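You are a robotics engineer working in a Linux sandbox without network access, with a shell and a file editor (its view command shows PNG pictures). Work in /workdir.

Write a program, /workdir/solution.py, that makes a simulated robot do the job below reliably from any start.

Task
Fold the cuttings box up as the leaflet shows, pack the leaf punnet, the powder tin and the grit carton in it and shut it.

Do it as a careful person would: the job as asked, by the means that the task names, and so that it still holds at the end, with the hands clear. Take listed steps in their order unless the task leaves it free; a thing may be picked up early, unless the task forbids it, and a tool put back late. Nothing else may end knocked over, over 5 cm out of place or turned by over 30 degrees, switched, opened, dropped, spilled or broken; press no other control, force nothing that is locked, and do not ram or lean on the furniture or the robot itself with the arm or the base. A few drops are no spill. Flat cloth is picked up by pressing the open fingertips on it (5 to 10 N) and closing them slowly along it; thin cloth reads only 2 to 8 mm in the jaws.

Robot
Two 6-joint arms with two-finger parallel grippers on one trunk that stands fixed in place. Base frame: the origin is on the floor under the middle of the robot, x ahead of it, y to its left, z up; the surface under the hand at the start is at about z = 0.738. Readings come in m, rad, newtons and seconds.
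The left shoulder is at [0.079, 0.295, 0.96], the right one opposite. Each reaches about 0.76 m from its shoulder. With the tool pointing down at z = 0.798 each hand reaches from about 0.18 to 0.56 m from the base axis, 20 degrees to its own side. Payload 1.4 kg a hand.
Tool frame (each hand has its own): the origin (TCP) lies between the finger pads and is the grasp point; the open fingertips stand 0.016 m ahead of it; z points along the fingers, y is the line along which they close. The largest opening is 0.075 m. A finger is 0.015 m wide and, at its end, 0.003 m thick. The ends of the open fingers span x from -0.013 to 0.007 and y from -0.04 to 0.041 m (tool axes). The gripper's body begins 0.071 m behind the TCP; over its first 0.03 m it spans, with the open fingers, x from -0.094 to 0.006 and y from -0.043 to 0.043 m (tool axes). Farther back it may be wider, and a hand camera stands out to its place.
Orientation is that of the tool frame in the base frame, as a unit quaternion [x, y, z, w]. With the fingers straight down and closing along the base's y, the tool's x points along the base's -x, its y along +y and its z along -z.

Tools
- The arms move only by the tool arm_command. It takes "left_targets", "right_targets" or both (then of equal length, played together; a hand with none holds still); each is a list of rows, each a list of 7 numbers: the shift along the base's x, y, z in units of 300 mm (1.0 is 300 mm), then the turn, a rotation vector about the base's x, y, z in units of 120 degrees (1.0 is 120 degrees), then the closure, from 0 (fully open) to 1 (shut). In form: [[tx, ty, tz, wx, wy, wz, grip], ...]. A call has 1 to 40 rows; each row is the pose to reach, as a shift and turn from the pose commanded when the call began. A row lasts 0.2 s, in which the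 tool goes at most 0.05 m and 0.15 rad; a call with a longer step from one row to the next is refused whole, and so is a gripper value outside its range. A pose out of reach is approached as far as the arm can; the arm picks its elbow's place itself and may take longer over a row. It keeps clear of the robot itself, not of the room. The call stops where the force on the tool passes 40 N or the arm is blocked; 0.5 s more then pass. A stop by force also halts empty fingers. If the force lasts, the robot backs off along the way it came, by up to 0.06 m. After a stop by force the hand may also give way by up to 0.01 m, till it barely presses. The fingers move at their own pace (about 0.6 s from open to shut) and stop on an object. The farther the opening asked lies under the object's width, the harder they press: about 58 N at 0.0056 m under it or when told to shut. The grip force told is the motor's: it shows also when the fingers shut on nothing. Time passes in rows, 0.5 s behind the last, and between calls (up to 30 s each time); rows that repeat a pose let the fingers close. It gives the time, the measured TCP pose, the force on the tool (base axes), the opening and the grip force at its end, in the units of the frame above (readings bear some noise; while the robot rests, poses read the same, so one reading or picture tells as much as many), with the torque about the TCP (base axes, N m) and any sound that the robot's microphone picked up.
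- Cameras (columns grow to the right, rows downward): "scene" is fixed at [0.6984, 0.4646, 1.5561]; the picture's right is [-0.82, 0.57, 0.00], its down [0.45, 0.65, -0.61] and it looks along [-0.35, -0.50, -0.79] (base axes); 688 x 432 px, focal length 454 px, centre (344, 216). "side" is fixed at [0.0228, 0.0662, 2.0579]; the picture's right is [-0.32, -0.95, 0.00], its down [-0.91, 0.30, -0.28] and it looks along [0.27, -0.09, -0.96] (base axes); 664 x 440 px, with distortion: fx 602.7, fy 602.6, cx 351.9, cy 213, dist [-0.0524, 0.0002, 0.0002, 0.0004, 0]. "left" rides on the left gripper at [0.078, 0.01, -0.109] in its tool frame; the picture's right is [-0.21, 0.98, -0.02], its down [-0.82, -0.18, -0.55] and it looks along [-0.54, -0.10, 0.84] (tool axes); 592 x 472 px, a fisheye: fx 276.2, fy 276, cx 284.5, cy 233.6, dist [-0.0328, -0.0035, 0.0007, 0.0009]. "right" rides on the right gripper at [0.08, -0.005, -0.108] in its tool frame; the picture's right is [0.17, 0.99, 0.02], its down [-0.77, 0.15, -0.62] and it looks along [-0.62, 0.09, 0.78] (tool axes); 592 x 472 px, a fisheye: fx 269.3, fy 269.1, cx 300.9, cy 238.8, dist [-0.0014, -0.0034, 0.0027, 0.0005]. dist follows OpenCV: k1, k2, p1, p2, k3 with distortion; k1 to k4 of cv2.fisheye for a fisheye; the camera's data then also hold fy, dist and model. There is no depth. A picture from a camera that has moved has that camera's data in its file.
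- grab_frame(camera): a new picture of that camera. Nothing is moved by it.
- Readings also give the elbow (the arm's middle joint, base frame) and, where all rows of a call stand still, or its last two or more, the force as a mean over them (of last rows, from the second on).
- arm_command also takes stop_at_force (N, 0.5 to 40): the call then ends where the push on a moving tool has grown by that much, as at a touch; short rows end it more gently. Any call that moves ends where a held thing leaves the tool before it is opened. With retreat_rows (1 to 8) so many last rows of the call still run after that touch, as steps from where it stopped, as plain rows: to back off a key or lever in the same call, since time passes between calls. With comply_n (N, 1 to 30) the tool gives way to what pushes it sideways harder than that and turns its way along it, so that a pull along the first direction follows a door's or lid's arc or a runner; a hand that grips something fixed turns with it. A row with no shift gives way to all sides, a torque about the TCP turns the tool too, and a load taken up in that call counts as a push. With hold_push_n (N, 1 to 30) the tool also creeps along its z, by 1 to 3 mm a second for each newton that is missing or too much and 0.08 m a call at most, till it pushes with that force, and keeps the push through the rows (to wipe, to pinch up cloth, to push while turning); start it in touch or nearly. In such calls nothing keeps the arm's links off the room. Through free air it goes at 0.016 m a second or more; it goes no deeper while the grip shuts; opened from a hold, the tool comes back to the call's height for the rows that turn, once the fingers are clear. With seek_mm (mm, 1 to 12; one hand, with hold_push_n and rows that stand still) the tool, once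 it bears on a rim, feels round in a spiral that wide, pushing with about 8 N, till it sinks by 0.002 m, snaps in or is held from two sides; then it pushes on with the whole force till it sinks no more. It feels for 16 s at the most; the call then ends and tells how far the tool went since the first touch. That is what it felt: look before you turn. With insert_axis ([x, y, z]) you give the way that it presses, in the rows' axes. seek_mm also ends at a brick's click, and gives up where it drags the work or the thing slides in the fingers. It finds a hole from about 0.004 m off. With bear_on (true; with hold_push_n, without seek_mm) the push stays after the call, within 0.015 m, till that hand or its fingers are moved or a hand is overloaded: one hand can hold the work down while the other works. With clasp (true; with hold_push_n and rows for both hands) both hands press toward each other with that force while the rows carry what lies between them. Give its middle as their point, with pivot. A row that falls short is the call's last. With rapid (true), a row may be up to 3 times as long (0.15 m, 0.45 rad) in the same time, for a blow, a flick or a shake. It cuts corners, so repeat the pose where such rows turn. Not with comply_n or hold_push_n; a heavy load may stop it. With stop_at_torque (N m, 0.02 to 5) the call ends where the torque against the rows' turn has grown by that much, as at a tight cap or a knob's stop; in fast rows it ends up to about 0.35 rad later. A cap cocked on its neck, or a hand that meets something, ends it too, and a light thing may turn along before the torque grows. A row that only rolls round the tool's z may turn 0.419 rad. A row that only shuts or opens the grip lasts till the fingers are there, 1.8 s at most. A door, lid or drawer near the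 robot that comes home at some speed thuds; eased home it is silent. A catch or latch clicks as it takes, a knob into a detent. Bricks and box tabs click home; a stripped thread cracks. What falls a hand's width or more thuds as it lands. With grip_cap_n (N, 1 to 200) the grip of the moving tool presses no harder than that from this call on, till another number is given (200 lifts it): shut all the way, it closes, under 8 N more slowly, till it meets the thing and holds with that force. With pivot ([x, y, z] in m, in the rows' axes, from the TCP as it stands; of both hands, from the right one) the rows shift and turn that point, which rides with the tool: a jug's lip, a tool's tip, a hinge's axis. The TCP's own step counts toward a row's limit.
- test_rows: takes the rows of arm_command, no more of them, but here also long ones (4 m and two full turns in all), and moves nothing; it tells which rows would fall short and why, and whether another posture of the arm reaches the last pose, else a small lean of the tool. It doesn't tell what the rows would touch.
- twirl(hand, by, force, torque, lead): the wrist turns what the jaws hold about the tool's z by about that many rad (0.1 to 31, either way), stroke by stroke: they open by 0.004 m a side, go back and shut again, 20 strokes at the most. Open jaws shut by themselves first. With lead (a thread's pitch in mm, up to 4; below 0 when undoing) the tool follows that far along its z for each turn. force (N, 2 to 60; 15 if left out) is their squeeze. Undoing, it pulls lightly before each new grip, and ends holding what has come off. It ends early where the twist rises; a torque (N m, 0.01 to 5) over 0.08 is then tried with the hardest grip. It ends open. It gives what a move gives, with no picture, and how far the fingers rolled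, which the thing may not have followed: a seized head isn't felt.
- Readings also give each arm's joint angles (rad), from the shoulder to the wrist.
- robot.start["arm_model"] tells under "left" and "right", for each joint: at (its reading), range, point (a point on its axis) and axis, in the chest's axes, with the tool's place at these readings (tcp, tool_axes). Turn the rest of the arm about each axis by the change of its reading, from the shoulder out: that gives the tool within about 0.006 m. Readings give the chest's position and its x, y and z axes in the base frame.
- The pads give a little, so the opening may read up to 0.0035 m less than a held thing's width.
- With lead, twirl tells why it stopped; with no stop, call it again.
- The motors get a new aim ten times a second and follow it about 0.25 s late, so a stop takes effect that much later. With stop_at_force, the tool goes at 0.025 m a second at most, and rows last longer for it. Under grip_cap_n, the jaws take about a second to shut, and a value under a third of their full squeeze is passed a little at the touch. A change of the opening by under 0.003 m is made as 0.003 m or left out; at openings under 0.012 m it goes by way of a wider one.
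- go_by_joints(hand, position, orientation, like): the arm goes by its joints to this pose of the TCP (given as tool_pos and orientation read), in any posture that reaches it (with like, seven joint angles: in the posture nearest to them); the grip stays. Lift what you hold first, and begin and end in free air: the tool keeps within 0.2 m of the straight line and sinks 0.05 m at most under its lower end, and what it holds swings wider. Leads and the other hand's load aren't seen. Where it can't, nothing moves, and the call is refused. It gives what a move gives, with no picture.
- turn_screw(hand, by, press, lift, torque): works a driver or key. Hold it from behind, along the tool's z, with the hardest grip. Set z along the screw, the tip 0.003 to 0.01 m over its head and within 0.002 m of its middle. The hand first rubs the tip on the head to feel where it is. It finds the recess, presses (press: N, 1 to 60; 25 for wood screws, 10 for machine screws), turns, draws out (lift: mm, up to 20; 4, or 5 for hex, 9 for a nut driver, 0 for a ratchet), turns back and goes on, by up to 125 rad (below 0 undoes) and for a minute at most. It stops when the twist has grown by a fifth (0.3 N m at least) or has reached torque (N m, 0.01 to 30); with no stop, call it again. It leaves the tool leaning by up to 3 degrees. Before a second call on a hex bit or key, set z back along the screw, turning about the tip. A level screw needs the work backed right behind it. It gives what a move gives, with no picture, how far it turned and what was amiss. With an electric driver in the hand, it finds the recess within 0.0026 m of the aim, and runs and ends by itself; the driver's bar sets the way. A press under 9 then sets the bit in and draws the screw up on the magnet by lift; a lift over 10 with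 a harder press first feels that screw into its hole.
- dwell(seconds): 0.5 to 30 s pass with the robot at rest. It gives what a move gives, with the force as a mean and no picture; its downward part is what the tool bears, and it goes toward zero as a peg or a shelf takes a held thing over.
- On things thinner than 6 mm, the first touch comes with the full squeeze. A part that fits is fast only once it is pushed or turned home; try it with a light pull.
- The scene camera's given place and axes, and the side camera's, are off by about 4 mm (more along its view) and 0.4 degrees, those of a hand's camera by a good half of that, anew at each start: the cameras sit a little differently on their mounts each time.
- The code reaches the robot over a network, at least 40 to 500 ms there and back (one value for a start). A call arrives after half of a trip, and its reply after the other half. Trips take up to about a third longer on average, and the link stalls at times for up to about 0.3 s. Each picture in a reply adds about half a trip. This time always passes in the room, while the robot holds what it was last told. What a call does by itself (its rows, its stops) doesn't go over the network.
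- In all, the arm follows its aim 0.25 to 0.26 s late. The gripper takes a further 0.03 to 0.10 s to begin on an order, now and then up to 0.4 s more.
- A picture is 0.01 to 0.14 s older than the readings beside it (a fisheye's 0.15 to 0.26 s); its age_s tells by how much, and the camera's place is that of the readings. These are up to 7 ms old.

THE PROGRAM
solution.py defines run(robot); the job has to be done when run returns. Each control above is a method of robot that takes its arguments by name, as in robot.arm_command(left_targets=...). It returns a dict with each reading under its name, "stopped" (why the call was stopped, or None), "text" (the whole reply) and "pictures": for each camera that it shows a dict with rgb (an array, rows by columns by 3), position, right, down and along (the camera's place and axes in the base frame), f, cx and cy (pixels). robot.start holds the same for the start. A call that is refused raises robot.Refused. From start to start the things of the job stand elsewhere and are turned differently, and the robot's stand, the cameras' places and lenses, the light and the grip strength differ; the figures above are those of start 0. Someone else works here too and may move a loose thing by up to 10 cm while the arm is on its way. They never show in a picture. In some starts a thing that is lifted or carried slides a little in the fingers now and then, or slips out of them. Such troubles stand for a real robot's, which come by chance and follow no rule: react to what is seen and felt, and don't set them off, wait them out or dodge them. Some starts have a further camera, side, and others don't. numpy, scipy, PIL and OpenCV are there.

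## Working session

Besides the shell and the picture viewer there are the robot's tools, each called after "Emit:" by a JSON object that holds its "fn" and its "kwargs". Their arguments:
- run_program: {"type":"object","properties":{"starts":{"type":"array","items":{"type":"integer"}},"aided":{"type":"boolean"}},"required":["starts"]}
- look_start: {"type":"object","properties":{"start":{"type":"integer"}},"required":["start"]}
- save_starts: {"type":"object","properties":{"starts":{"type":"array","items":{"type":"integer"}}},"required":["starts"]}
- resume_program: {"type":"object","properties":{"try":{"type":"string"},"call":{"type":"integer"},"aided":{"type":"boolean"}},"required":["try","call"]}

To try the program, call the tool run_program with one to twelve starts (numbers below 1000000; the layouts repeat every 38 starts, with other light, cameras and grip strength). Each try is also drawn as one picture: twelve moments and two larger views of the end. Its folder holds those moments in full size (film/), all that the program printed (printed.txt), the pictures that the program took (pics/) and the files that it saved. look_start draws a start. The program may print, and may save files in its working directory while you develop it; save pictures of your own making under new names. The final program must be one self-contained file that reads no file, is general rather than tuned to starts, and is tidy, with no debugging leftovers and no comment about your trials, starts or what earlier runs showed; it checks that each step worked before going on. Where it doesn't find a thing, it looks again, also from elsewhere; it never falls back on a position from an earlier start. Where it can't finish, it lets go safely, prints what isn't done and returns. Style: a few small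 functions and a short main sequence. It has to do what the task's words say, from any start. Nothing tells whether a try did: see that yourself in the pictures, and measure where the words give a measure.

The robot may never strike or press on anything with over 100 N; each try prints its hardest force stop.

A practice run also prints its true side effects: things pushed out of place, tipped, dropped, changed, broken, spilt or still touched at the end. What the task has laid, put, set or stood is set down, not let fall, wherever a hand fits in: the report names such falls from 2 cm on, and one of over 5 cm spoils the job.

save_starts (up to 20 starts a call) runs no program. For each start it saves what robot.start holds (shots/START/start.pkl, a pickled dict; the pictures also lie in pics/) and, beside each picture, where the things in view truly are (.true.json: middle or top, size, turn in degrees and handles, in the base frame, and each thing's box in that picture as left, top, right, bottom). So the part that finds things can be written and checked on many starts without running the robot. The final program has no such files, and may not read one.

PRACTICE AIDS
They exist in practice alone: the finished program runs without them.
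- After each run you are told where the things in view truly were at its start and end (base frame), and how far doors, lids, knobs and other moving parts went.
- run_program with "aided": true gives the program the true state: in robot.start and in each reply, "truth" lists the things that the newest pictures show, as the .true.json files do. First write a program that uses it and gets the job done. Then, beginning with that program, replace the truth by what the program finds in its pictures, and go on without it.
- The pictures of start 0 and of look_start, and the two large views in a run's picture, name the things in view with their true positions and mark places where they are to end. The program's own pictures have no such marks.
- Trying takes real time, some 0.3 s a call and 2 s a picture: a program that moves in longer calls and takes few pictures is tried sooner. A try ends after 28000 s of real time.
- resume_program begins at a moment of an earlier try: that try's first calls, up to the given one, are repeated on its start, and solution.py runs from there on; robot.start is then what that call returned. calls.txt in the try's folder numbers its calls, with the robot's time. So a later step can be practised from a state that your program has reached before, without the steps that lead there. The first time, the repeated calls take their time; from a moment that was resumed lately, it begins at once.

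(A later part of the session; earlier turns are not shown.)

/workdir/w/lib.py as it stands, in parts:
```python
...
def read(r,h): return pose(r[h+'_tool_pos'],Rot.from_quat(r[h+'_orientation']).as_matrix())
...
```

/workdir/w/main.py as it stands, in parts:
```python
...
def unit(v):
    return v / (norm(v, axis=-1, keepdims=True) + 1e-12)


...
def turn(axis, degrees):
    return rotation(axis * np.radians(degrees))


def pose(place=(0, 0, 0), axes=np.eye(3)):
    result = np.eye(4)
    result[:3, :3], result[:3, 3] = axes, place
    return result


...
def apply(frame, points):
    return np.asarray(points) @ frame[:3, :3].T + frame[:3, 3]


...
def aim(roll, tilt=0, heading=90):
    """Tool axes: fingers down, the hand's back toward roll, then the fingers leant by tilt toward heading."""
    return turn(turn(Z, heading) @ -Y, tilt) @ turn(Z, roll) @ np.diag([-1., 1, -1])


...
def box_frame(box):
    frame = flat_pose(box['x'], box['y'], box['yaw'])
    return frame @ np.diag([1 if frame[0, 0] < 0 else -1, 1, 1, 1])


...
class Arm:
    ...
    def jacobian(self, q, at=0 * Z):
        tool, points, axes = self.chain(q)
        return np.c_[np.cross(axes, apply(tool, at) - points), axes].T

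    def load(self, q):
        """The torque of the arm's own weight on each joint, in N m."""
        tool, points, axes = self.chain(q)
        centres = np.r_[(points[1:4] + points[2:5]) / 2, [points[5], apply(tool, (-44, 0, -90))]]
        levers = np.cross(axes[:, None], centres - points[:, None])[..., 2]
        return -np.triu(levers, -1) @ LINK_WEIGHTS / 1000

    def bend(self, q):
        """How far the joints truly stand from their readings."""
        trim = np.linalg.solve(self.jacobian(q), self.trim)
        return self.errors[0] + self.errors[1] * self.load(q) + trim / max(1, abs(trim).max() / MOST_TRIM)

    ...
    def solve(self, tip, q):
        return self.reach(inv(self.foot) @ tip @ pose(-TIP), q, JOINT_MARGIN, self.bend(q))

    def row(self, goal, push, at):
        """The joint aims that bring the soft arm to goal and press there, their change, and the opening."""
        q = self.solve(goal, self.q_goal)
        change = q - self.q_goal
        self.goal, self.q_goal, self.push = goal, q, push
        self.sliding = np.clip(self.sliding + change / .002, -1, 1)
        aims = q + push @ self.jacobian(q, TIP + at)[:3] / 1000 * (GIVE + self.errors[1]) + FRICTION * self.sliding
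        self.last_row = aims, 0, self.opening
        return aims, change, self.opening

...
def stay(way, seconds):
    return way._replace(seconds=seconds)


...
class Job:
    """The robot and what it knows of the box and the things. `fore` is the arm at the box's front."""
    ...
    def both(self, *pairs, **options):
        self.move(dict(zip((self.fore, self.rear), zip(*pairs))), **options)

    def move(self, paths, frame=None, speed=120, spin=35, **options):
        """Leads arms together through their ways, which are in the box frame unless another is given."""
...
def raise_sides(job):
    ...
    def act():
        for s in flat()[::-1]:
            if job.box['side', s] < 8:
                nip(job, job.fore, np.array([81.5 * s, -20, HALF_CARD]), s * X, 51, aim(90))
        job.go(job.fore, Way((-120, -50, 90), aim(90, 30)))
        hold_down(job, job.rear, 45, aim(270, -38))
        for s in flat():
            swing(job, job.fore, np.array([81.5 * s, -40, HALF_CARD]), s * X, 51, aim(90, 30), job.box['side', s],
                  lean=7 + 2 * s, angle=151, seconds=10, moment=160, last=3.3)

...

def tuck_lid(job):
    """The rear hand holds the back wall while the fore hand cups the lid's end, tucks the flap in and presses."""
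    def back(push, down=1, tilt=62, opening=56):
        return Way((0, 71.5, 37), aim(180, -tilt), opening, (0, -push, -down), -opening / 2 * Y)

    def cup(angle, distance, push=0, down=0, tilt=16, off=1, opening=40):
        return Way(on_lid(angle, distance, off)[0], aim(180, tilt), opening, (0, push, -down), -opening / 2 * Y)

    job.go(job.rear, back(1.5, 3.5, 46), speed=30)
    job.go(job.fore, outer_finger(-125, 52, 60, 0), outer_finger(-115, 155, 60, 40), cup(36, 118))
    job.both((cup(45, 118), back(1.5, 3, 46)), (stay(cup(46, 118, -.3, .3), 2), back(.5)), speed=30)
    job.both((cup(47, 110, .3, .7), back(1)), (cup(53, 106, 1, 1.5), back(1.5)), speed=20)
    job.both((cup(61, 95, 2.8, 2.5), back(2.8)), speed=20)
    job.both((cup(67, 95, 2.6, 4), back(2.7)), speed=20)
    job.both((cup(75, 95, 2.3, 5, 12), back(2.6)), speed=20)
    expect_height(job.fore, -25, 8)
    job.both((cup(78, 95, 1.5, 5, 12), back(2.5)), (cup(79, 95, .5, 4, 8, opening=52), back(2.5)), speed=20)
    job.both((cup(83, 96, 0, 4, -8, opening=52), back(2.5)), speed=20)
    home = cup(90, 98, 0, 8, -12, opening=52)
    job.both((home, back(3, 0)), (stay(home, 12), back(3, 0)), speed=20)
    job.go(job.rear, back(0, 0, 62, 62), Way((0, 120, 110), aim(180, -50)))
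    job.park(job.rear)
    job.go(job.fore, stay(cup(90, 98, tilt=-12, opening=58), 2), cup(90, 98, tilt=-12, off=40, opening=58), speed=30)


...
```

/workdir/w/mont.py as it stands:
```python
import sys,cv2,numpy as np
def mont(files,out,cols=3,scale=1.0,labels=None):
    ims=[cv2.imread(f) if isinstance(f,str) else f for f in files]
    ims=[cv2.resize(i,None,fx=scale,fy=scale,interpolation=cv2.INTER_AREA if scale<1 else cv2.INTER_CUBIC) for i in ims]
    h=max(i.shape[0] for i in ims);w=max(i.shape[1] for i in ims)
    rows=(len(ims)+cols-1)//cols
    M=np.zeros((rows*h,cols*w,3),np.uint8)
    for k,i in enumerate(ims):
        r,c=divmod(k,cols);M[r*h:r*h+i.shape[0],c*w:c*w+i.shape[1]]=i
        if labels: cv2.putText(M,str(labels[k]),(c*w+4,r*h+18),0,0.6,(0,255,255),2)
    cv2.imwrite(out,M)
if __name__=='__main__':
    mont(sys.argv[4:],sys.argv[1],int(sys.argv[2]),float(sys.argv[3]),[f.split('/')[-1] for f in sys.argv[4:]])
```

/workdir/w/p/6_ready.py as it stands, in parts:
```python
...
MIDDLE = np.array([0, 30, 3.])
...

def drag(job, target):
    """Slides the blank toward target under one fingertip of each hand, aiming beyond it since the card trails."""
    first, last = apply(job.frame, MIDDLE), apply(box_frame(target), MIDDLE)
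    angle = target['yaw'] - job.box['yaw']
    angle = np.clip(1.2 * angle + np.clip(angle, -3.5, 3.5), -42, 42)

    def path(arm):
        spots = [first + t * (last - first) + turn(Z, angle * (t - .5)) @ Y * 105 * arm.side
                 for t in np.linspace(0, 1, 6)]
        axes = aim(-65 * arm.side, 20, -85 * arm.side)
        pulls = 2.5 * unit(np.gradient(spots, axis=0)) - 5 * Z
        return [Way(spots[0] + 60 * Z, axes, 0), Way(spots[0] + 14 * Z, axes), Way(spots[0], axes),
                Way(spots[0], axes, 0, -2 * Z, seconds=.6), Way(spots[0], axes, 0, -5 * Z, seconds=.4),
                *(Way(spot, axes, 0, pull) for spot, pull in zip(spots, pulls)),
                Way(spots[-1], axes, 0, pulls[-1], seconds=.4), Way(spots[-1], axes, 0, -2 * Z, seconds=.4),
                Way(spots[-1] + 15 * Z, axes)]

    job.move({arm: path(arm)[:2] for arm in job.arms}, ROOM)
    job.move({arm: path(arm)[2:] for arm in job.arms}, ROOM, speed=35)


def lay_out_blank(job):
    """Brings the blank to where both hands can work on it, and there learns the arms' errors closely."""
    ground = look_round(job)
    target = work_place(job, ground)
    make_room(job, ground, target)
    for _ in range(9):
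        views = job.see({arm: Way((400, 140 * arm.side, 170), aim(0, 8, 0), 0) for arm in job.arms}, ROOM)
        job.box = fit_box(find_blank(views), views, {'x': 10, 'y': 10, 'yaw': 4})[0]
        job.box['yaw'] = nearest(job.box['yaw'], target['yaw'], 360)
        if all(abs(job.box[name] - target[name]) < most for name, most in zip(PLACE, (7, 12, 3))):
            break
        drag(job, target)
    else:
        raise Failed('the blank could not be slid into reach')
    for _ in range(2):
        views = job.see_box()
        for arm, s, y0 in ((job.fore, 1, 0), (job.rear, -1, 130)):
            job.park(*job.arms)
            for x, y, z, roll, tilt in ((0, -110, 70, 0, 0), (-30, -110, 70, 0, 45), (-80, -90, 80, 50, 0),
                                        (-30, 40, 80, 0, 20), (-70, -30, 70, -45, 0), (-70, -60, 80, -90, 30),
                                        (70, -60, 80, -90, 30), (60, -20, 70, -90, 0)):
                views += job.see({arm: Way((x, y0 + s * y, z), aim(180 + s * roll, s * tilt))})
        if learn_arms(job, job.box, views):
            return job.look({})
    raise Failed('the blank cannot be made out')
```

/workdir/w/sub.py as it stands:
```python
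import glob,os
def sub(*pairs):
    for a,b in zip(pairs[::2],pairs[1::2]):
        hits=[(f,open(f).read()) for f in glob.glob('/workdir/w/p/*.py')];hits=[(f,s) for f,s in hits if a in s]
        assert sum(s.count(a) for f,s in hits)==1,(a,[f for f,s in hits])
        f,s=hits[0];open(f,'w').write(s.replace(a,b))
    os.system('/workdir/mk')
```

Emit:
{"fn": "run_program", "kwargs": {"starts": [13,14,15,24,26,27], "aided": true}}

```text
start 13: the program ran to its end; ended at 153 s after 59 calls; force stops 0; side effects: none; picture: runs/070_start13/film.png
truly, at the start (base frame, m): cuttings box middle [0.338, -0.03, 0.74], turned -21.0 degrees; leaf punnet middle [0.398, 0.367, 0.749], turned -147.0 degrees; cuttings box inside top [0.339, -0.028, 0.741], turned -21.0 degrees; powder tin middle [0.429, -0.346, 0.749], turned -6.0 degrees; grit carton middle [0.302, 0.319, 0.748], turned 33.0 degrees; cuttings box front wall middle [0.305, -0.118, 0.74], turned to -0.0 degrees (shut 90.0, open 0.0); cuttings box wall top middle [0.295, -0.145, 0.74], turned to -0.0 degrees (shut 90.0, open 0.0); cuttings box inner wall middle [0.285, -0.172, 0.74], turned to -0.0 degrees (shut 90.0, open 0.0); cuttings box right front ear middle [0.405, -0.156, 0.74], turned to -0.0 degrees (shut 90.0, open 0.0); cuttings box left front ear middle [0.204, -0.081, 0.74], turned to -0.0 degrees (shut 90.0, open 0.0); cuttings box right side middle [0.438, -0.067, 0.74], turned to -0.0 degrees (shut 90.0, open 0.0); cuttings box left side middle [0.238, 0.008, 0.74], turned to -0.0 degrees (shut 90.0, open 0.0); cuttings box back wall middle [0.371, 0.059, 0.74], turned to -0.0 degrees (shut 90.0, open 0.0); cuttings box left lid wing middle [0.314, 0.179, 0.74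], turned to 0.0 degrees (shut 90.0, open 0.0); cuttings box left back ear middle [0.271, 0.096, 0.74], turned to 0.0 degrees (shut 90.0, open 0.0); cuttings box right back ear middle [0.471, 0.021, 0.74], turned to 0.0 degrees (shut 90.0, open 0.0)
truly, at the end (base frame, m): cuttings box middle [0.365, -0.047, 0.74], turned -4.0 degrees; leaf punnet middle [0.398, 0.367, 0.749], turned -147.0 degrees; cuttings box inside top [0.365, -0.045, 0.741], turned -4.0 degrees; powder tin middle [0.429, -0.346, 0.749], turned -6.0 degrees; grit carton middle [0.302, 0.319, 0.748], turned 33.0 degrees; cuttings box lid middle [0.378, 0.137, 0.74], turned to 0.0 degrees (shut 90.0, open 0.0); cuttings box front wall middle [0.359, -0.141, 0.74], turned to 0.0 degrees (shut 90.0, open 0.0); cuttings box back wall middle [0.372, 0.048, 0.74], turned to -0.0 degrees (shut 90.0, open 0.0); cuttings box wall top middle [0.357, -0.17, 0.74], turned to 0.1 degrees (shut 90.0, open 0.0); cuttings box inner wall middle [0.355, -0.199, 0.74], turned to -0.0 degrees (shut 90.0, open 0.0); cuttings box right front ear middle [0.465, -0.149, 0.74], turned to 0.0 degrees (shut 90.0, open 0.0); cuttings box left lid wing middle [0.282, 0.147, 0.74], turned to 0.1 degrees (shut 90.0, open 0.0); cuttings box left back ear middle [0.265, 0.055, 0.74], turned to 0.0 degrees (shut 90.0, open 0.0); cuttings box right lid wing middle [0.474, 0.133, 0.74], turned to 0.0 degrees (shut 90.0, open 0.0); cuttings box right side middle [0.472, -0.054, 0.74], turned to 0.0 degrees (shut 90.0, open 0.0); cuttings box right back ear middle [0.478, 0.04, 0.74], turned to 0.0 degrees (shut 90.0, open 0.0)
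truly, parts that move: cuttings box front wall turns from 90 (shut) to 0 (open) degrees: -0 at the start, -0 to -0 on the way, 0 at the end; cuttings box wall top turns from 90 (shut) to 0 (open) degrees: -0 at the start, -0 to 0.1 on the way, 0.1 at the end; cuttings box inner wall turns from 90 (shut) to 0 (open) degrees: -0 at the start, -0 to -0 on the way, -0 at the end; cuttings box right front ear turns from 90 (shut) to 0 (open) degrees: -0 at the start, -0 to -0 on the way, 0 at the end; cuttings box left front ear turns from 90 (shut) to 0 (open) degrees: -0 at the start, -0 to -0 on the way, 0 at the end; cuttings box right side turns from 90 (shut) to 0 (open) degrees: -0 at the start, -0 to -0 on the way, 0 at the end; cuttings box left side turns from 90 (shut) to 0 (open) degrees: -0 at the start, -0 to -0 on the way, -0 at the end; cuttings box back wall turns from 90 (shut) to 0 (open) degrees: -0 at the start, -0 to -0 on the way, -0 at the end
Stopped: the blank could not be slid into reach. Not done: laying out the blank, sides up, ears in, front wall up and locked, wings and flap up, packing, back wall up and lid shut.

start 14: the program ran to its end; ended at 916 s after 363 calls; force stops 0; side effects: none; picture: runs/070_start14/film.png
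truly, at the start (base frame, m): cuttings box middle [0.362, -0.158, 0.75], turned 14.0 degrees; leaf punnet middle [0.399, -0.479, 0.759], turned 40.0 degrees; cuttings box inside top [0.362, -0.156, 0.752], turned 14.0 degrees; powder tin middle [0.406, 0.285, 0.759], turned 124.0 degrees; grit carton middle [0.322, 0.224, 0.759], turned -56.0 degrees; cuttings box lid middle [0.317, 0.021, 0.75], turned to 0.0 degrees (shut 90.0, open 0.0); cuttings box lid flap middle [0.296, 0.103, 0.75], turned to 0.0 degrees (shut 90.0, open 0.0); cuttings box left lid wing middle [0.223, 0.0, 0.75], turned to 0.0 degrees (shut 90.0, open 0.0); cuttings box front wall middle [0.386, -0.25, 0.75], turned to -0.0 degrees (shut 90.0, open 0.0); cuttings box left side middle [0.259, -0.184, 0.75], turned to -0.0 degrees (shut 90.0, open 0.0); cuttings box left front ear middle [0.282, -0.276, 0.75], turned to -0.0 degrees (shut 90.0, open 0.0); cuttings box wall top middle [0.393, -0.278, 0.75], turned to -0.0 degrees (shut 90.0, open 0.0); cuttings box inner wall middle [0.4, -0.305, 0.75], turned to -0.0 degrees (shut 90.0, open 0.0); cuttings box back wall middle [0.339, -0.066, 0.75], turned to -0.0 degrees (shut 90.0, open 0.0); cuttings box right lid wing middle [0.41, 0.047, 0.75], turned to 0.0 degrees (shut 90.0, open 0.0); cuttings box left back ear middle [0.236, -0.093, 0.75], turned to 0.0 degrees (shut 90.0, open 0.0)
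truly, at the end (base frame, m): cuttings box middle [0.379, -0.044, 0.75], turned -1.0 degrees; leaf punnet middle [0.412, -0.045, 0.762], turned 88.0 degrees; powder tin middle [0.345, -0.018, 0.762], turned 34.0 degrees; grit carton middle [0.347, -0.07, 0.762], turned -1.0 degrees; cuttings box wall top middle [0.378, -0.11, 0.801], turned to 86.6 degrees (shut 90.0, open 0.0); cuttings box front wall middle [0.378, -0.113, 0.776], turned to 89.4 degrees (shut 90.0, open 0.0); cuttings box inner wall middle [0.378, -0.106, 0.776], turned to 92.6 degrees (shut 90.0, open 0.0); cuttings box left front ear middle [0.326, -0.109, 0.776], turned to 89.6 degrees (shut 90.0, open 0.0); cuttings box right front ear middle [0.43, -0.11, 0.776], turned to 89.6 degrees (shut 90.0, open 0.0); cuttings box lid flap middle [0.378, -0.102, 0.774], turned to 84.5 degrees (shut 90.0, open 0.0); cuttings box lid middle [0.379, -0.037, 0.798], turned to 95.2 degrees (shut 90.0, open 0.0); cuttings box left side middle [0.297, -0.043, 0.776], turned to 89.8 degrees (shut 90.0, open 0.0); cuttings box left lid wing middle [0.302, -0.038, 0.779], turned to 90.4 degrees (shut 90.0, open 0.0); cuttings box right side middle [0.46, -0.045, 0.776], turned to 89.8 degrees (shut 90.0, open 0.0); cuttings box right lid wing middle [0.455, -0.04, 0.779], turned to 93.1 degrees (shut 90.0, open 0.0); cuttings box back wall middle [0.379, 0.026, 0.776], turned to 87.7 degrees (shut 90.0, open 0.0)
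truly, parts that move: cuttings box lid turns from 90 (shut) to 0 (open) degrees: 0 at the start, -0.9 to 95.2 on the way, 95.2 at the end; cuttings box lid flap turns from 90 (shut) to 0 (open) degrees: 0 at the start, 0 to 138.9 on the way, 84.5 at the end; cuttings box left lid wing turns from 90 (shut) to 0 (open) degrees: 0 at the start, 0 to 172 on the way, 90.4 at the end; cuttings box front wall turns from 90 (shut) to 0 (open) degrees: -0 at the start, -0.1 to 90.5 on the way, 89.4 at the end; cuttings box left side turns from 90 (shut) to 0 (open) degrees: -0 at the start, -0 to 155.8 on the way, 89.8 at the end; cuttings box left front ear turns from 90 (shut) to 0 (open) degrees: -0 at the start, -62.3 to 142.5 on the way, 89.6 at the end; cuttings box wall top turns from 90 (shut) to 0 (open) degrees: -0 at the start, -0 to 97.3 on the way, 86.6 at the end; cuttings box inner wall turns from 90 (shut) to 0 (open) degrees: -0 at the start, -0.1 to 114.7 on the way, 92.6 at the end
The box is folded, packed and shut.

start 15: the program ran to its end; ended at 929 s after 340 calls; force stops 0; side effects: none; picture: runs/070_start15/film.png
truly, at the start (base frame, m): cuttings box middle [0.361, 0.087, 0.743], turned -138.0 degrees; leaf punnet middle [0.497, 0.335, 0.752], turned -55.0 degrees; cuttings box inside top [0.362, 0.086, 0.745], turned -138.0 degrees; powder tin middle [0.243, 0.312, 0.752], turned -100.0 degrees; grit carton middle [0.257, -0.317, 0.752], turned -122.0 degrees; cuttings box right side middle [0.281, 0.016, 0.743], turned to -0.0 degrees (shut 90.0, open 0.0); cuttings box right back ear middle [0.344, -0.054, 0.743], turned to 0.0 degrees (shut 90.0, open 0.0); cuttings box right front ear middle [0.218,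 0.087, 0.743], turned to -0.0 degrees (shut 90.0, open 0.0); cuttings box back wall middle [0.424, 0.017, 0.743], turned to -0.0 degrees (shut 90.0, open 0.0); cuttings box right lid wing middle [0.414, -0.116, 0.743], turned to 0.0 degrees (shut 90.0, open 0.0); cuttings box left front ear middle [0.377, 0.23, 0.743], turned to -0.0 degrees (shut 90.0, open 0.0); cuttings box wall top middle [0.278, 0.18, 0.743], turned to -0.0 degrees (shut 90.0, open 0.0); cuttings box inner wall middle [0.26, 0.201, 0.743], turned to -0.0 degrees (shut 90.0, open 0.0); cuttings box front wall middle [0.298, 0.158, 0.743], turned to -0.0 degrees (shut 90.0, open 0.0); cuttings box left side middle [0.441, 0.159, 0.743], turned to -0.0 degrees (shut 90.0, open 0.0); cuttings box lid middle [0.483, -0.05, 0.743], turned to 0.0 degrees (shut 90.0, open 0.0)
truly, at the end (base frame, m): cuttings box middle [0.354, 0.048, 0.743], turned -177.0 degrees; leaf punnet middle [0.389, 0.048, 0.755], turned -88.0 degrees; cuttings box inside top [0.355, 0.046, 0.745], turned -177.0 degrees; powder tin middle [0.318, 0.071, 0.755], turned 170.0 degrees; grit carton middle [0.325, 0.021, 0.755], turned -176.0 degrees; cuttings box wall top middle [0.351, 0.114, 0.794], turned to 87.8 degrees (shut 90.0, open 0.0); cuttings box front wall middle [0.351, 0.117, 0.769], turned to 89.4 degrees (shut 90.0, open 0.0); cuttings box inner wall middle [0.351, 0.11, 0.769], turned to 91.4 degrees (shut 90.0, open 0.0); cuttings box left front ear middle [0.403, 0.116, 0.769], turned to 89.6 degrees (shut 90.0, open 0.0); cuttings box right front ear middle [0.299, 0.111, 0.769], turned to 89.6 degrees (shut 90.0, open 0.0); cuttings box lid flap middle [0.352, 0.105, 0.766], turned to 84.5 degrees (shut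 90.0, open 0.0); cuttings box lid middle [0.355, 0.041, 0.791], turned to 95.2 degrees (shut 90.0, open 0.0); cuttings box left side middle [0.436, 0.052, 0.769], turned to 89.8 degrees (shut 90.0, open 0.0); cuttings box right side middle [0.273, 0.044, 0.769], turned to 89.9 degrees (shut 90.0, open 0.0); cuttings box left lid wing middle [0.431, 0.046, 0.772], turned to 93.3 degrees (shut 90.0, open 0.0); cuttings box right lid wing middle [0.278, 0.039, 0.772], turned to 90.5 degrees (shut 90.0, open 0.0)
truly, parts that move: cuttings box right side turns from 90 (shut) to 0 (open) degrees: -0 at the start, -0 to 157.7 on the way, 89.9 at the end; cuttings box right back ear turns from 90 (shut) to 0 (open) degrees: 0 at the start, -68.4 to 143 on the way, 90.7 at the end; cuttings box right front ear turns from 90 (shut) to 0 (open) degrees: -0 at the start, -68.4 to 142.7 on the way, 89.6 at the end; cuttings box back wall turns from 90 (shut) to 0 (open) degrees: -0 at the start, -0.2 to 90.5 on the way, 88.8 at the end; cuttings box right lid wing turns from 90 (shut) to 0 (open) degrees: 0 at the start, 0 to 172 on the way, 90.5 at the end; cuttings box left front ear turns from 90 (shut) to 0 (open) degrees: -0 at the start, -29 to 143.1 on the way, 89.6 at the end; cuttings box wall top turns from 90 (shut) to 0 (open) degrees: -0 at the start, -0.4 to 96.1 on the way, 87.8 at the end; cuttings box inner wall turns from 90 (shut) to 0 (open) degrees: -0 at the start, -0 to 114.5 on the way, 91.4 at the end
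The box is folded, packed and shut.

start 24: the program ran to its end; ended at 872 s after 325 calls; force stops 0; side effects: none; picture: runs/070_start24/film.png
truly, at the start (base frame, m): cuttings box middle [0.343, 0.126, 0.75], turned -159.0 degrees; leaf punnet middle [0.354, -0.332, 0.758], turned 149.0 degrees; cuttings box inside top [0.343, 0.124, 0.752], turned -159.0 degrees; powder tin middle [0.538, 0.185, 0.76], turned 165.0 degrees; grit carton middle [0.333, 0.38, 0.759], turned -117.0 degrees; cuttings box right lid wing middle [0.319, -0.084, 0.75], turned to 0.0 degrees (shut 90.0, open 0.0); cuttings box right back ear middle [0.276, 0.0, 0.75], turned to 0.0 degrees (shut 90.0, open 0.0); cuttings box lid middle [0.408, -0.047, 0.75], turned to -0.0 degrees (shut 90.0, open 0.0); cuttings box back wall middle [0.376, 0.037, 0.75], turned to -0.0 degrees (shut 90.0, open 0.0); cuttings box right side middle [0.243, 0.088, 0.75], turned to -0.0 degrees (shut 90.0, open 0.0); cuttings box wall top middle [0.299, 0.241, 0.75], turned to -0.0 degrees (shut 90.0, open 0.0); cuttings box inner wall middle [0.289, 0.268, 0.75], turned to -0.0 degrees (shut 90.0, open 0.0); cuttings box front wall middle [0.309, 0.214, 0.75], turned to -0.0 degrees (shut 90.0, open 0.0); cuttings box lid flap middle [0.438, -0.126, 0.75], turned to 0.0 degrees (shut 90.0, open 0.0); cuttings box left front ear middle [0.409, 0.252, 0.75], turned to -0.0 degrees (shut 90.0, open 0.0); cuttings box right front ear middle [0.209, 0.177, 0.75], turned to -0.0 degrees (shut 90.0, open 0.0)
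truly, at the end (base frame, m): cuttings box middle [0.365, 0.052, 0.75], turned -178.0 degrees; leaf punnet middle [0.398, 0.06, 0.761], turned -87.0 degrees; cuttings box inside top [0.365, 0.05, 0.752], turned -178.0 degrees; powder tin middle [0.333, 0.077, 0.763], turned 91.0 degrees; cuttings box wall top middle [0.362, 0.118, 0.801], turned to 87.4 degrees (shut 90.0, open 0.0); cuttings box front wall middle [0.362, 0.121, 0.776], turned to 89.4 degrees (shut 90.0, open 0.0); cuttings box inner wall middle [0.362, 0.114, 0.776], turned to 91.8 degrees (shut 90.0, open 0.0); cuttings box right front ear middle [0.31, 0.116, 0.776], turned to 89.6 degrees (shut 90.0, open 0.0); cuttings box lid flap middle [0.363, 0.109, 0.773], turned to 84.5 degrees (shut 90.0, open 0.0); cuttings box left front ear middle [0.415, 0.119, 0.776], turned to 89.6 degrees (shut 90.0, open 0.0); cuttings box lid middle [0.365, 0.045, 0.798], turned to 95.2 degrees (shut 90.0, open 0.0); cuttings box right side middle [0.283, 0.049, 0.776], turned to 89.8 degrees (shut 90.0, open 0.0); cuttings box left side middle [0.446, 0.055, 0.776], turned to 89.8 degrees (shut 90.0, open 0.0); cuttings box right lid wing middle [0.288, 0.044, 0.779], turned to 90.0 degrees (shut 90.0, open 0.0); cuttings box left lid wing middle [0.441, 0.049, 0.779], turned to 92.9 degrees (shut 90.0, open 0.0); cuttings box back wall middle [0.367, -0.018, 0.776], turned to 87.7 degrees (shut 90.0, open 0.0)
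truly, parts that move: cuttings box right lid wing turns from 90 (shut) to 0 (open) degrees: 0 at the start, 0 to 172 on the way, 90 at the end; cuttings box right back ear turns from 90 (shut) to 0 (open) degrees: 0 at the start, -49.6 to 143 on the way, 90.8 at the end; cuttings box lid turns from 90 (shut) to 0 (open) degrees: -0 at the start, -0.9 to 95.2 on the way, 95.2 at the end; cuttings box back wall turns from 90 (shut) to 0 (open) degrees: -0 at the start, -1.9 to 90.5 on the way, 87.7 at the end; cuttings box right side turns from 90 (shut) to 0 (open) degrees: -0 at the start, -0 to 152.1 on the way, 89.8 at the end; cuttings box wall top turns from 90 (shut) to 0 (open) degrees: -0 at the start, -0 to 98.1 on the way, 87.4 at the end; cuttings box inner wall turns from 90 (shut) to 0 (open) degrees: -0 at the start, -0 to 116.6 on the way, 91.8 at the end; cuttings box front wall turns from 90 (shut) to 0 (open) degrees: -0 at the start, -0.1 to 90.5 on the way, 89.4 at the end
The box is folded, packed and shut.

start 26: the program ran to its end; ended at 478 s after 200 calls; force stops 0; side effects: none; picture: runs/070_start26/film.png
truly, at the start (base frame, m): cuttings box middle [0.518, -0.207, 0.739], turned 5.0 degrees; leaf punnet middle [0.462, -0.489, 0.747], turned -137.0 degrees; cuttings box inside top [0.518, -0.205, 0.74], turned 5.0 degrees; powder tin middle [0.611, 0.247, 0.748], turned -114.0 degrees; grit carton middle [0.502, 0.27, 0.747], turned -45.0 degrees; cuttings box left lid wing middle [0.407, -0.028, 0.739], turned to 0.0 degrees (shut 90.0, open 0.0); cuttings box lid flap middle [0.496, 0.062, 0.739], turned to 0.0 degrees (shut 90.0, open 0.0); cuttings box left side middle [0.411, -0.215, 0.739],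 turned to -0.0 degrees (shut 90.0, open 0.0); cuttings box lid middle [0.503, -0.023, 0.739], turned to 0.0 degrees (shut 90.0, open 0.0); cuttings box left front ear middle [0.419, -0.31, 0.739], turned to -0.0 degrees (shut 90.0, open 0.0); cuttings box left back ear middle [0.404, -0.121, 0.739], turned to 0.0 degrees (shut 90.0, open 0.0); cuttings box back wall middle [0.51, -0.112, 0.739], turned to -0.0 degrees (shut 90.0, open 0.0); cuttings box front wall middle [0.525, -0.301, 0.739], turned to -0.0 degrees (shut 90.0, open 0.0); cuttings box wall top middle [0.528, -0.33, 0.739], turned to -0.0 degrees (shut 90.0, open 0.0); cuttings box right lid wing middle [0.599, -0.012, 0.739], turned to 0.0 degrees (shut 90.0, open 0.0); cuttings box inner wall middle [0.53, -0.358, 0.739], turned to -0.0 degrees (shut 90.0, open 0.0)
truly, at the end (base frame, m): cuttings box middle [0.416, -0.054, 0.739], turned 1.0 degrees; leaf punnet middle [0.462, -0.489, 0.747], turned -137.0 degrees; cuttings box inside top [0.416, -0.052, 0.74], turned 1.0 degrees; powder tin middle [0.397, 0.466, 0.748], turned -83.0 degrees; grit carton middle [0.383, 0.36, 0.747], turned -32.0 degrees; cuttings box lid flap middle [0.411, 0.215, 0.739], turned to 0.0 degrees (shut 90.0, open 0.0); cuttings box inner wall middle [0.419, -0.206, 0.739], turned to 0.0 degrees (shut 90.0, open 0.0); cuttings box wall top middle [0.418, -0.177, 0.739], turned to 0.0 degrees (shut 90.0, open 0.0); cuttings box front wall middle [0.417, -0.149, 0.739], turned to 0.0 degrees (shut 90.0, open 0.0); cuttings box lid middle [0.412, 0.13, 0.739], turned to -0.0 degrees (shut 90.0, open 0.0); cuttings box left lid wing middle [0.316, 0.132, 0.739], turned to 0.1 degrees (shut 90.0, open 0.0); cuttings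 box right lid wing middle [0.508, 0.135, 0.739], turned to 0.1 degrees (shut 90.0, open 0.0); cuttings box right front ear middle [0.524, -0.147, 0.739], turned to 1.2 degrees (shut 90.0, open 0.0); cuttings box left front ear middle [0.311, -0.151, 0.743], turned to 0.0 degrees (shut 90.0, open 0.0); cuttings box back wall middle [0.414, 0.041, 0.739], turned to -0.0 degrees (shut 90.0, open 0.0); cuttings box right side middle [0.523, -0.052, 0.739], turned to 0.0 degrees (shut 90.0, open 0.0)
truly, parts that move: cuttings box left lid wing turns from 90 (shut) to 0 (open) degrees: 0 at the start, 0 to 0.1 on the way, 0.1 at the end; cuttings box lid flap turns from 90 (shut) to 0 (open) degrees: 0 at the start, 0 to 0 on the way, 0 at the end; cuttings box left side turns from 90 (shut) to 0 (open) degrees: -0 at the start, -0 to 27.4 on the way, 10.4 at the end; cuttings box lid turns from 90 (shut) to 0 (open) degrees: 0 at the start, 0 to 0 on the way, -0 at the end; cuttings box left front ear turns from 90 (shut) to 0 (open) degrees: -0 at the start, -0 to -0 on the way, 0 at the end; cuttings box left back ear turns from 90 (shut) to 0 (open) degrees: 0 at the start, 0 to 0 on the way, 0 at the end; cuttings box back wall turns from 90 (shut) to 0 (open) degrees: -0 at the start, -0 to -0 on the way, -0 at the end; cuttings box front wall turns from 90 (shut) to 0 (open) degrees: -0 at the start, -0 to 0.1 on the way, 0 at the end
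Stopped: the sides are not up. Not done: sides up, ears in, front wall up and locked, wings and flap up, packing, back wall up and lid shut.

start 27: the program ran to its end; ended at 865 s after 337 calls; force stops 0; side effects: none; picture: runs/070_start27/film.png
truly, at the start (base frame, m): cuttings box middle [0.321, -0.008, 0.733], turned -163.0 degrees; leaf punnet middle [0.338, -0.347, 0.742], turned 163.0 degrees; cuttings box inside top [0.321, -0.009, 0.734], turned -163.0 degrees; powder tin middle [0.397, 0.24, 0.741], turned 141.0 degrees; grit carton middle [0.302, 0.209, 0.74], turned -145.0 degrees; cuttings box lid middle [0.375, -0.184, 0.733], turned to -0.0 degrees (shut 90.0, open 0.0); cuttings box left front ear middle [0.395, 0.115, 0.733], turned to -0.0 degrees (shut 90.0, open 0.0); cuttings box back wall middle [0.349, -0.098, 0.733], turned to -0.0 degrees (shut 90.0, open 0.0); cuttings box wall top middle [0.284, 0.111, 0.733], turned to -0.0 degrees (shut 90.0, open 0.0); cuttings box inner wall middle [0.276, 0.138, 0.733], turned to -0.0 degrees (shut 90.0, open 0.0); cuttings box front wall middle [0.293, 0.083, 0.733], turned to -0.0 degrees (shut 90.0, open 0.0); cuttings box left lid wing middle [0.468, -0.158, 0.733], turned to 0.0 degrees (shut 90.0, open 0.0); cuttings box right lid wing middle [0.284, -0.215, 0.733], turned to 0.0 degrees (shut 90.0, open 0.0); cuttings box lid flap middle [0.4, -0.265, 0.733], turned to 0.0 degrees (shut 90.0, open 0.0); cuttings box left back ear middle [0.451, -0.066, 0.733], turned to 0.0 degrees (shut 90.0, open 0.0); cuttings box right back ear middle [0.246, -0.129, 0.733], turned to 0.0 degrees (shut 90.0, open 0.0)
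truly, at the end (base frame, m): cuttings box middle [0.357, 0.041, 0.733], turned -178.0 degrees; leaf punnet middle [0.392, 0.041, 0.745], turned -89.0 degrees; cuttings box inside top [0.357, 0.039, 0.734], turned -178.0 degrees; powder tin middle [0.323, 0.064, 0.744], turned 61.0 degrees; grit carton middle [0.327, 0.013, 0.743], turned -178.0 degrees; cuttings box wall top middle [0.355, 0.107, 0.784], turned to 90.4 degrees (shut 90.0, open 0.0); cuttings box front wall middle [0.355, 0.11, 0.758], turned to 89.4 degrees (shut 90.0, open 0.0); cuttings box inner wall middle [0.355, 0.103, 0.758], turned to 88.8 degrees (shut 90.0, open 0.0); cuttings box left front ear middle [0.407, 0.109, 0.758], turned to 89.6 degrees (shut 90.0, open 0.0); cuttings box right front ear middle [0.303, 0.105, 0.758], turned to 89.6 degrees (shut 90.0, open 0.0); cuttings box lid flap middle [0.355, 0.099, 0.756], turned to 84.5 degrees (shut 90.0, open 0.0); cuttings box lid middle [0.357, 0.034, 0.78], turned to 95.2 degrees (shut 90.0, open 0.0); cuttings box left side middle [0.438, 0.044, 0.758], turned to 89.8 degrees (shut 90.0, open 0.0); cuttings box right side middle [0.275, 0.039, 0.758], turned to 89.8 degrees (shut 90.0, open 0.0); cuttings box left lid wing middle [0.433, 0.038, 0.761], turned to 92.8 degrees (shut 90.0, open 0.0); cuttings box right lid wing middle [0.28, 0.034, 0.761], turned to 90.2 degrees (shut 90.0, open 0.0)
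truly, parts that move: cuttings box lid turns from 90 (shut) to 0 (open) degrees: -0 at the start, -0.9 to 95.2 on the way, 95.2 at the end; cuttings box left front ear turns from 90 (shut) to 0 (open) degrees: -0 at the start, -72.8 to 143.1 on the way, 89.6 at the end; cuttings box back wall turns from 90 (shut) to 0 (open) degrees: -0 at the start, -1.1 to 90.5 on the way, 88.9 at the end; cuttings box wall top turns from 90 (shut) to 0 (open) degrees: -0 at the start, -0.3 to 97.7 on the way, 90.4 at the end; cuttings box inner wall turns from 90 (shut) to 0 (open) degrees: -0 at the start, -0 to 118.9 on the way, 88.8 at the end; cuttings box front wall turns from 90 (shut) to 0 (open) degrees: -0 at the start, -0.1 to 90.5 on the way, 89.4 at the end; cuttings box left lid wing turns from 90 (shut) to 0 (open) degrees: 0 at the start, 0 to 172 on the way, 92.8 at the end; cuttings box right lid wing turns from 90 (shut) to 0 (open) degrees: 0 at the start, 0 to 172 on the way, 90.2 at the end
The box is folded, packed and shut.
```

```bash
cd /workdir; ./sm 070 | cut -c1-330; ./lq 070_start13 14 45 | grep "drag.*|" ; ./lq 070_start26 100 160 | grep "nip\|LOOK"; ./lq 070_start24 300 330 | grep tuck_lid | grep "lid=\|flap=" | sed -E 's/K\[0 58 62\]( off\[[^]]*\])? w55//; s/tuck_lid//'
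```

```text
start13 layin@0:sddddddd END Stopped: the blank could not be slid into reach. Not don
start14 layin@0:sppsppddL sides@114:L ears@145:LL front@181:L wings@218:LL packi@273:ppppppL back@327:L END The box is folded, packed and shut.
start15 layin@0:sppppddL sides@96:nLL ears@137:LL front@173:L wings@210:L packi@250:ppppppL back@304:L END The box is folded, packed and shut.
start24 layin@0:sppppdL sides@91:L ears@122:LL front@158:L wings@195:L packi@235:ppppppL back@289:L END The box is folded, packed and shut.
start26 layin@0:sppppppddL sides@110:nLnLnLnLLnLLnL END Stopped: the sides are not up. Not done: sides up, ears 
start27 layin@0:sppppppdL sides@103:L ears@134:LL front@170:L wings@207:L packi@247:ppppppL back@301:L END The box is folded, packed and shut.
18 drag K[25 115 18] w0 F[-93 -59 18] w0 | x=354 y=-43 yaw=-9
23 drag K[14 132 18] w0 F[-50 -68 18] off[0 2 1] w0 | x=357 y=-45 yaw=-7
28 drag K[10 134 18] w0 F[-42 -69 18] off[-2 1 2] w0 | x=359 y=-46 yaw=-6
38 drag K[7 135 18] w0 F[-36 -70 18] off[-2 1 1] w0 | x=360 yaw=-5
43 drag K[6 135 18] w0 F[-35 -71 18] off[-2 0 1] w0 | x=361 yaw=-4
LOOK 110 err: 
111 nip F[109 -20 11] off[2 -2 -1] w62.9
112 nip F[105 -20 2] off[-1 -2 -4] w52.3
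113 nip F[104 -20 10] off[-3 -2 -4] w51 | x=417 side+=19
114 nip F[103 -20 13] off[-5 -2 -4] w51 | side+=27
115 nip F[109 -20 73] w63 | side+=10
116 nip F[-109 -20 11] off[2 0 -7] w63.2
117 nip F[-105 -20 2] off[9 5 -6] w55.3
118 nip F[-104 -20 10] off[34 1 -15] w0.0
LOOK 125 err: ear+-=-5(0) ear++=-20(0)
126 nip F[-109 -20 11] off[-1 3 0] w63.2
127 nip F[-105 -20 2] off[8 5 -6] w51 | x=417
128 nip F[-104 -20 10] off[32 2 -15] w0 | ear--=1
LOOK 135 err: ear+-=-20(0) ear++=-20(0)
136 nip F[-109 -20 11] off[1 2 -4] w62.9
137 nip F[-105 -20 2] off[9 4 -6] w53 | x=418
138 nip F[-104 -20 10] off[34 2 -15] w0 | yaw=1
LOOK 145 err: ear+-=-5(0) ear++=-20(0)
146 nip F[-109 -20 11] off[0 3 -5] w62.8
147 nip F[-105 -20 2] off[7 5 -6] w47.8
148 nip F[-104 -20 10] off[29 3 -15] w0.0
LOOK 155 err: y=-52(-51) ear+-=-5(0) ear++=-20(0)
156 nip F[-109 -20 11] off[-2 1 0] w62.8
157 nip F[-105 -20 2] off[9 4 -6] w24 | x=417
305  K[0 52 57] off[-2 2 -2] w55 | lid=54
307  F[0 -33 131] w40  | y=56 lid=49
308  F[0 -33 113] off[1 -1 -2] w40  | back=86 lid=60 flap=91
309  F[0 -32 95] off[0 2 0] w40  | x=366 y=52 back=84 lid=66 flap=100
310  F[0 -37 86] off[0 1 -4] w40  | back=85 lid=74 flap=97
311  F[0 -42 75] off[0 2 -6] w40  | back=86 lid=81 flap=93 wing-=93
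312  F[0 -50 69] off[1 1 -6] w52  | y=51 back=87 lid=84
313  F[0 -52 70] off[1 -4 -8] w52  | y=52 lid=90 flap=90
314  F[0 -54 60] off[1 -2 -7] w51  | back=89 lid=94 flap=86
319  F[0 -57 100] off[-2 0 1] w57 | lid=95 flap=84
```

```bash
cd /workdir; cat w/xn.py; for s in 14 15 27; do ./lq 070_start$s 300 400 | grep tuck_lid | grep -o "lid=[0-9]* flap=[0-9]*" | tr '\n' ';' | sed 's/lid=//g;s/flap=//g'; echo; done; grep -h "at\[-105 -20 2\]" -A2 runs/0{68,69,70}_*/log.txt | grep -o "off\[[^]]*\] w[0-9.]*" | paste - - - | awk '{print}' | sed 's/off//g' | head -40; cd w; python3 - <<'P'
from dv import *
for r,n in (('070_start26',110),('069_start9',95),('068_start3',109),('070_start15',96)):
    d=pickle.load(open(f'../runs/{r}/st/{n}.pkl','rb'))[0];job=Job.__new__(Job);vars(job).update(d);a=job.fore
    if n==110: print(np.degrees(a.range).round())
    F=job.frame;M=np.diag([1,np.sign(np.linalg.det(F)),1,1])
    for y,roll in((-20,90),(-45,90),(-45,270)):
        q=a.middle
        for rr in np.linspace(180,roll,4): q=a.solve(F@pose((-105,y,2),aim(rr))@M,q)
        print(r,round(job.box['x']),y,roll,np.degrees(q).round(),np.degrees(a.bend(q)).round(1))
P
```

```text
from dv import *
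def tips(job,arm):
    P=job.robot;v=View(P.grab_frame(camera=arm.name)['pictures'][arm.name],arm);t=true_box(P.T);b=flat_box(t['x'],t['y'],job.box['yaw']);s=sight(v,b)
    if not s: return 'nosight'
    T=inv(box_frame(b))@flat_pose(*map(b.get,PLACE))@s.camera@inv(v.mount@moved(ROOM,arm.errors[3]))
    p=sorted((apply(T,TIP+k*arm.width/2*Y) for k in(-1,1)),key=lambda p:abs(p[0]))
    return f'in{p[0][[0,2]].round(1)} out{p[1][[0,2]].round(1)} lean{np.degrees(T[1,2]):.0f}'
def xnip(job,s,d=4,extra=12,r0=-3,share=.2,cap=12,P=24,A=.2,rocks=(7,14),see=True,y=-20,tc=1):
    arm=job.fore;R=job.robot;t=true_box(R.T);job.box.update(x=t['x'],y=t['y']);out=s*X;length=51;axes=aim(90);crease=np.array([81.5*s,y,1.5])
    axis,finger,spot=np.cross(out,Z),np.sign(axes[:,1]@out),crease-d*out+HALF_CARD*Z
    def way(angle,span,opening,force=0,height=0,share=0,seconds=0):
        rock=turn(axis,angle)
        return Way(spot+height*Z+rock@out*span*share,rock@axes,opening,-force*Z-A*max(force-4,0)*out,finger*span*(share-.5)*Y,seconds)
    span=length+d;wide=span+extra;L=[]
    def note(k): L.append(f'{k}: w{arm.width:.1f} a{true_box(R.T)["side",s]:.0f} '+(tips(job,arm) if see else ''))
    job.go(arm,way(r0,wide,wide,height=40),way(r0,wide,wide,height=12),way(r0,wide,wide,height=10,seconds=.6))
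    job.go(arm,way(r0,wide,wide),way(r0,wide,wide,2,share=share,seconds=.4),way(r0,wide,wide,P,share=share),speed=30)
    if see: note('land')
    job.go(arm,way(r0,span,0,P,share=share,seconds=tc),speed=30,grip_cap_n=cap);note('shut')
    for angle in rocks:
        if arm.width<length-8: break
        job.go(arm,way(angle,span,0,P,seconds=1.2),way(angle,span,0,P,seconds=.4));note(angle)
    job.go(arm,way(5,span,span+8,3,seconds=.4),way(5,span+8,None),way(5,span+8,None,height=30))
    R.say('X',s,*L,sep='\nX  ' if see else ' | ')
59 90;65 109;81 100;84 93;90 90;94 86;95 84;
64 87;67 105;73 101;81 93;90 90;94 86;95 84;
64 86;69 104;74 100;82 93;90 89;94 86;95 84;
[5 2 -7] w54.2	[8 1 -8] w53.3	[10 1 -9] w53.0
[6 7 -8] w53.0	[37 4 -15] w0.0	[-1 1 1] w10.0
[-1 1 -1] w10.0	[6 5 -7] w53.0	[10 5 -9] w52.5
[38 2 -19] w0.0	[4 2 -6] w51.7	[7 1 -7] w51.2
[7 1 -8] w50.7	[4 3 -5] w49.2	[9 2 -10] w47.5
[10 2 -11] w47.5	[6 3 -7] w53.3	[9 2 -8] w52.5
[10 2 -9] w52.2	[5 2 -7] w54.1	[8 1 -8] w53.5
[9 1 -9] w52.8	[6 3 -7] w53.2	[9 3 -9] w52.4
[10 3 -10] w52.1	[4 2 -4] w54.0	[7 1 -5] w53.5
[8 1 -7] w52.7	[5 4 -6] w51.2	[8 3 -8] w50.8
[9 3 -9] w50.4	[6 6 -8] w53.5	[12 7 -10] w52.0
[14 7 -10] w51.5	[6 4 -8] w52.5	[9 4 -9] w51.8
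[11 4 -10] w51.2	[6 1 -6] w55.4	[9 0 -7] w54.5
[11 0 -8] w53.8	[2 1 -2] w47.8	[5 0 -6] w47.8
[6 -1 -7] w47.8	[5 3 -8] w54.9	[39 -1 -16] w0.0
[0 2 0] w10.1	[1 1 0] w10.1	[6 3 -9] w54.7
[13 1 -10] w51.7	[15 2 -11] w51.1	[4 0 -7] w51.3
[7 0 -8] w51.0	[8 -1 -9] w50.1	[9 5 -6] w55.3
[34 1 -15] w0.0	[0 0 -2] w10.0	[-1 1 1] w10.0
[8 5 -6] w51.0	[32 2 -15] w0.0	[-1 1 0] w10.0
[0 -2 1] w10.0	[9 4 -6] w53.4	[34 2 -15] w0.0
[1 0 -2] w10.0	[-4 -1 3] w10.0	[7 5 -6] w47.8
[29 3 -15] w0.0	[0 1 0] w10.0	[-1 0 -1] w10.0
[9 4 -6] w24.1	[-1 1 -1] w10.0	[-3 4 8] w34.1
[-1 1 -1] w10.0	[-2 4 7] w34.1	[9 3 -6] w53.7
[34 0 -15] w0.0	[0 0 -1] w10.0	[-3 0 2] w10.0
[8 6 -6] w51.0	[32 3 -15] w0.0	[-1 1 1] w10.0
[-2 1 3] w10.0	[4 1 -5] w52.2	[7 0 -6] w51.7
[7 -1 -7] w51.3		
[[-148.  -88.    2.  -88.    2. -118.]
 [ 173.  118.  175.   88.  178.  118.]]
070_start26 416 -20 90 [ 31.  77.  31.  69.  90. -56.] [-0.5  5.8 -9.2  6.  -0.9 -3.3]
070_start26 416 -45 90 [ 29.  70.  46.  63.  90. -58.] [-0.6  4.3 -6.   4.3 -0.9 -3.3]
070_start26 416 -45 270 [ 20.  60.  67.  52.  90. 113.] [-0.5  3.1 -3.6  3.  -0.9 -3.2]
069_start9 402 -20 90 [ 32.  72.  41.  66.  90. -59.] [-0.5  2.4 -2.8  2.  -0.5  0.2]
069_start9 402 -45 90 [ 30.  67.  51.  61.  90. -61.] [-0.5  2.  -2.1  1.7 -0.5  0.2]
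069_start9 402 -45 270 [ 21.  57.  70.  52.  90. 109.] [-0.5  1.8 -1.6  1.4 -0.5  0.2]
068_start3 383 -20 90 [ 35.  64.  58.  54.  92. -57.] [-2.4  4.5 -5.2  5.7 -3.1 -0.7]
068_start3 383 -45 90 [ 33.  61.  64.  51.  92. -59.] [-2.4  4.3 -4.8  5.5 -3.1 -0.7]
068_start3 383 -45 270 [ 23.  53.  82.  42.  92. 111.] [-2.3  4.  -4.3  5.2 -3.1 -0.6]
070_start15 370 -20 90 [ 34.  59.  67.  50.  87. -56.] [-0.7  5.9 -8.5  7.9  2.6  1.5]
070_start15 370 -45 90 [ 31.  55.  74.  47.  87. -58.] [-0.6  5.4 -7.5  7.4  2.6  1.6]
070_start15 370 -45 270 [ 21.  47.  91.  39.  87. 112.] [-0.2  4.7 -6.2  6.6  2.6  2. ]
```

```bash
cd /workdir/w; python3 - <<'P'
from sub import sub
sub("""        aims = q + push @ self.jacobian(q, TIP + at)[:3] / 1000 * (GIVE + self.errors[1]) + FRICTION * self.sliding
""","""        torque = push @ self.foot[:3, :3] @ self.jacobian(q + self.bend(q), TIP + at)[:3] / 1000
        aims = q + torque * (GIVE + self.errors[1]) + FRICTION * self.sliding
""","np.array([81.5 * s, -20, HALF_CARD])","np.array([81.5 * s, -40, HALF_CARD])",
"cup(61, 95, 2.8, 2.5), back(2.8)","cup(61, 95, 3, 2.5), back(3)","cup(67, 95, 2.6, 4), back(2.7)","cup(67, 95, 2.9, 4), back(3)",
"""    job.both((cup(83, 96, 0, 4, -8, opening=52), back(2.5)), speed=20)
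    home = cup(90, 98, 0, 8, -12, opening=52)
""","""    job.both((cup(80, 96, 0, 3, -12, opening=52), back(2.5)), (cup(81, 96, 0, 3, -12), back(2.5)), speed=20)
    home = cup(90, 96, 0, 8, -3)
""","stay(cup(90, 98, tilt=-12, opening=58), 2), cup(90, 98, tilt=-12, off=40, opening=58)","stay(cup(90, 96, tilt=-3, opening=46), 2), cup(90, 96, tilt=-3, off=40, opening=46)")
s=open('p/6_ready.py').read()
a=s.index("def drag(job");b=s.index("def lay_out_blank")
sub(s[a:b],'''def drag(job, target):
    """Slides the blank toward target under one fingertip of each hand, and pulls on while the soft arms trail."""
    first, last = apply(job.frame, MIDDLE), apply(box_frame(target), MIDDLE)
    angle = np.clip(target['yaw'] - job.box['yaw'], -40, 40)

    def way(arm, t, height=0, force=0, pull=0):
        spot, ahead = (first + u * (last - first) + turn(Z, angle * (u - .5)) @ Y * 105 * arm.side for u in (t, t + .1))
        return Way(spot + height * Z, aim(-65 * arm.side, 20, -85 * arm.side), 0,
                   pull * unit(ahead - spot) - force * Z, seconds=.4)

    def off(arm, t):
        return (way(arm, t).place - arm.tip()[:3, 3]) * (1, 1, 0)

    job.move({arm: [way(arm, 0, 60), way(arm, 0, 14)] for arm in job.arms}, ROOM)
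    job.move({arm: [way(arm, 0, force=force) for force in (0, 2, 5)] for arm in job.arms}, ROOM, speed=30)
    landed = {arm: off(arm, 0) for arm in job.arms}
    job.move({arm: [way(arm, t, 0, 5, 2) for t in np.linspace(0, 1, 6)] for arm in job.arms}, ROOM, speed=35)
    for _ in range(6):
        lags = {arm: off(arm, 1) - landed[arm] for arm in job.arms}
        if max(map(norm, lags.values())) < 2.5:
            break
        job.move({arm: [way(arm, 1, 0, 5, 2)._replace(place=arm.goal[:3, 3] + lag.clip(-8, 8))]
                  for arm, lag in lags.items()}, ROOM, speed=35)
    job.move({arm: [way(arm, 1, force=2), way(arm, 1, 15)] for arm in job.arms}, ROOM, speed=35)


''')
P
cd ..; ./sol "0,0"
```

```text
(no output)
```

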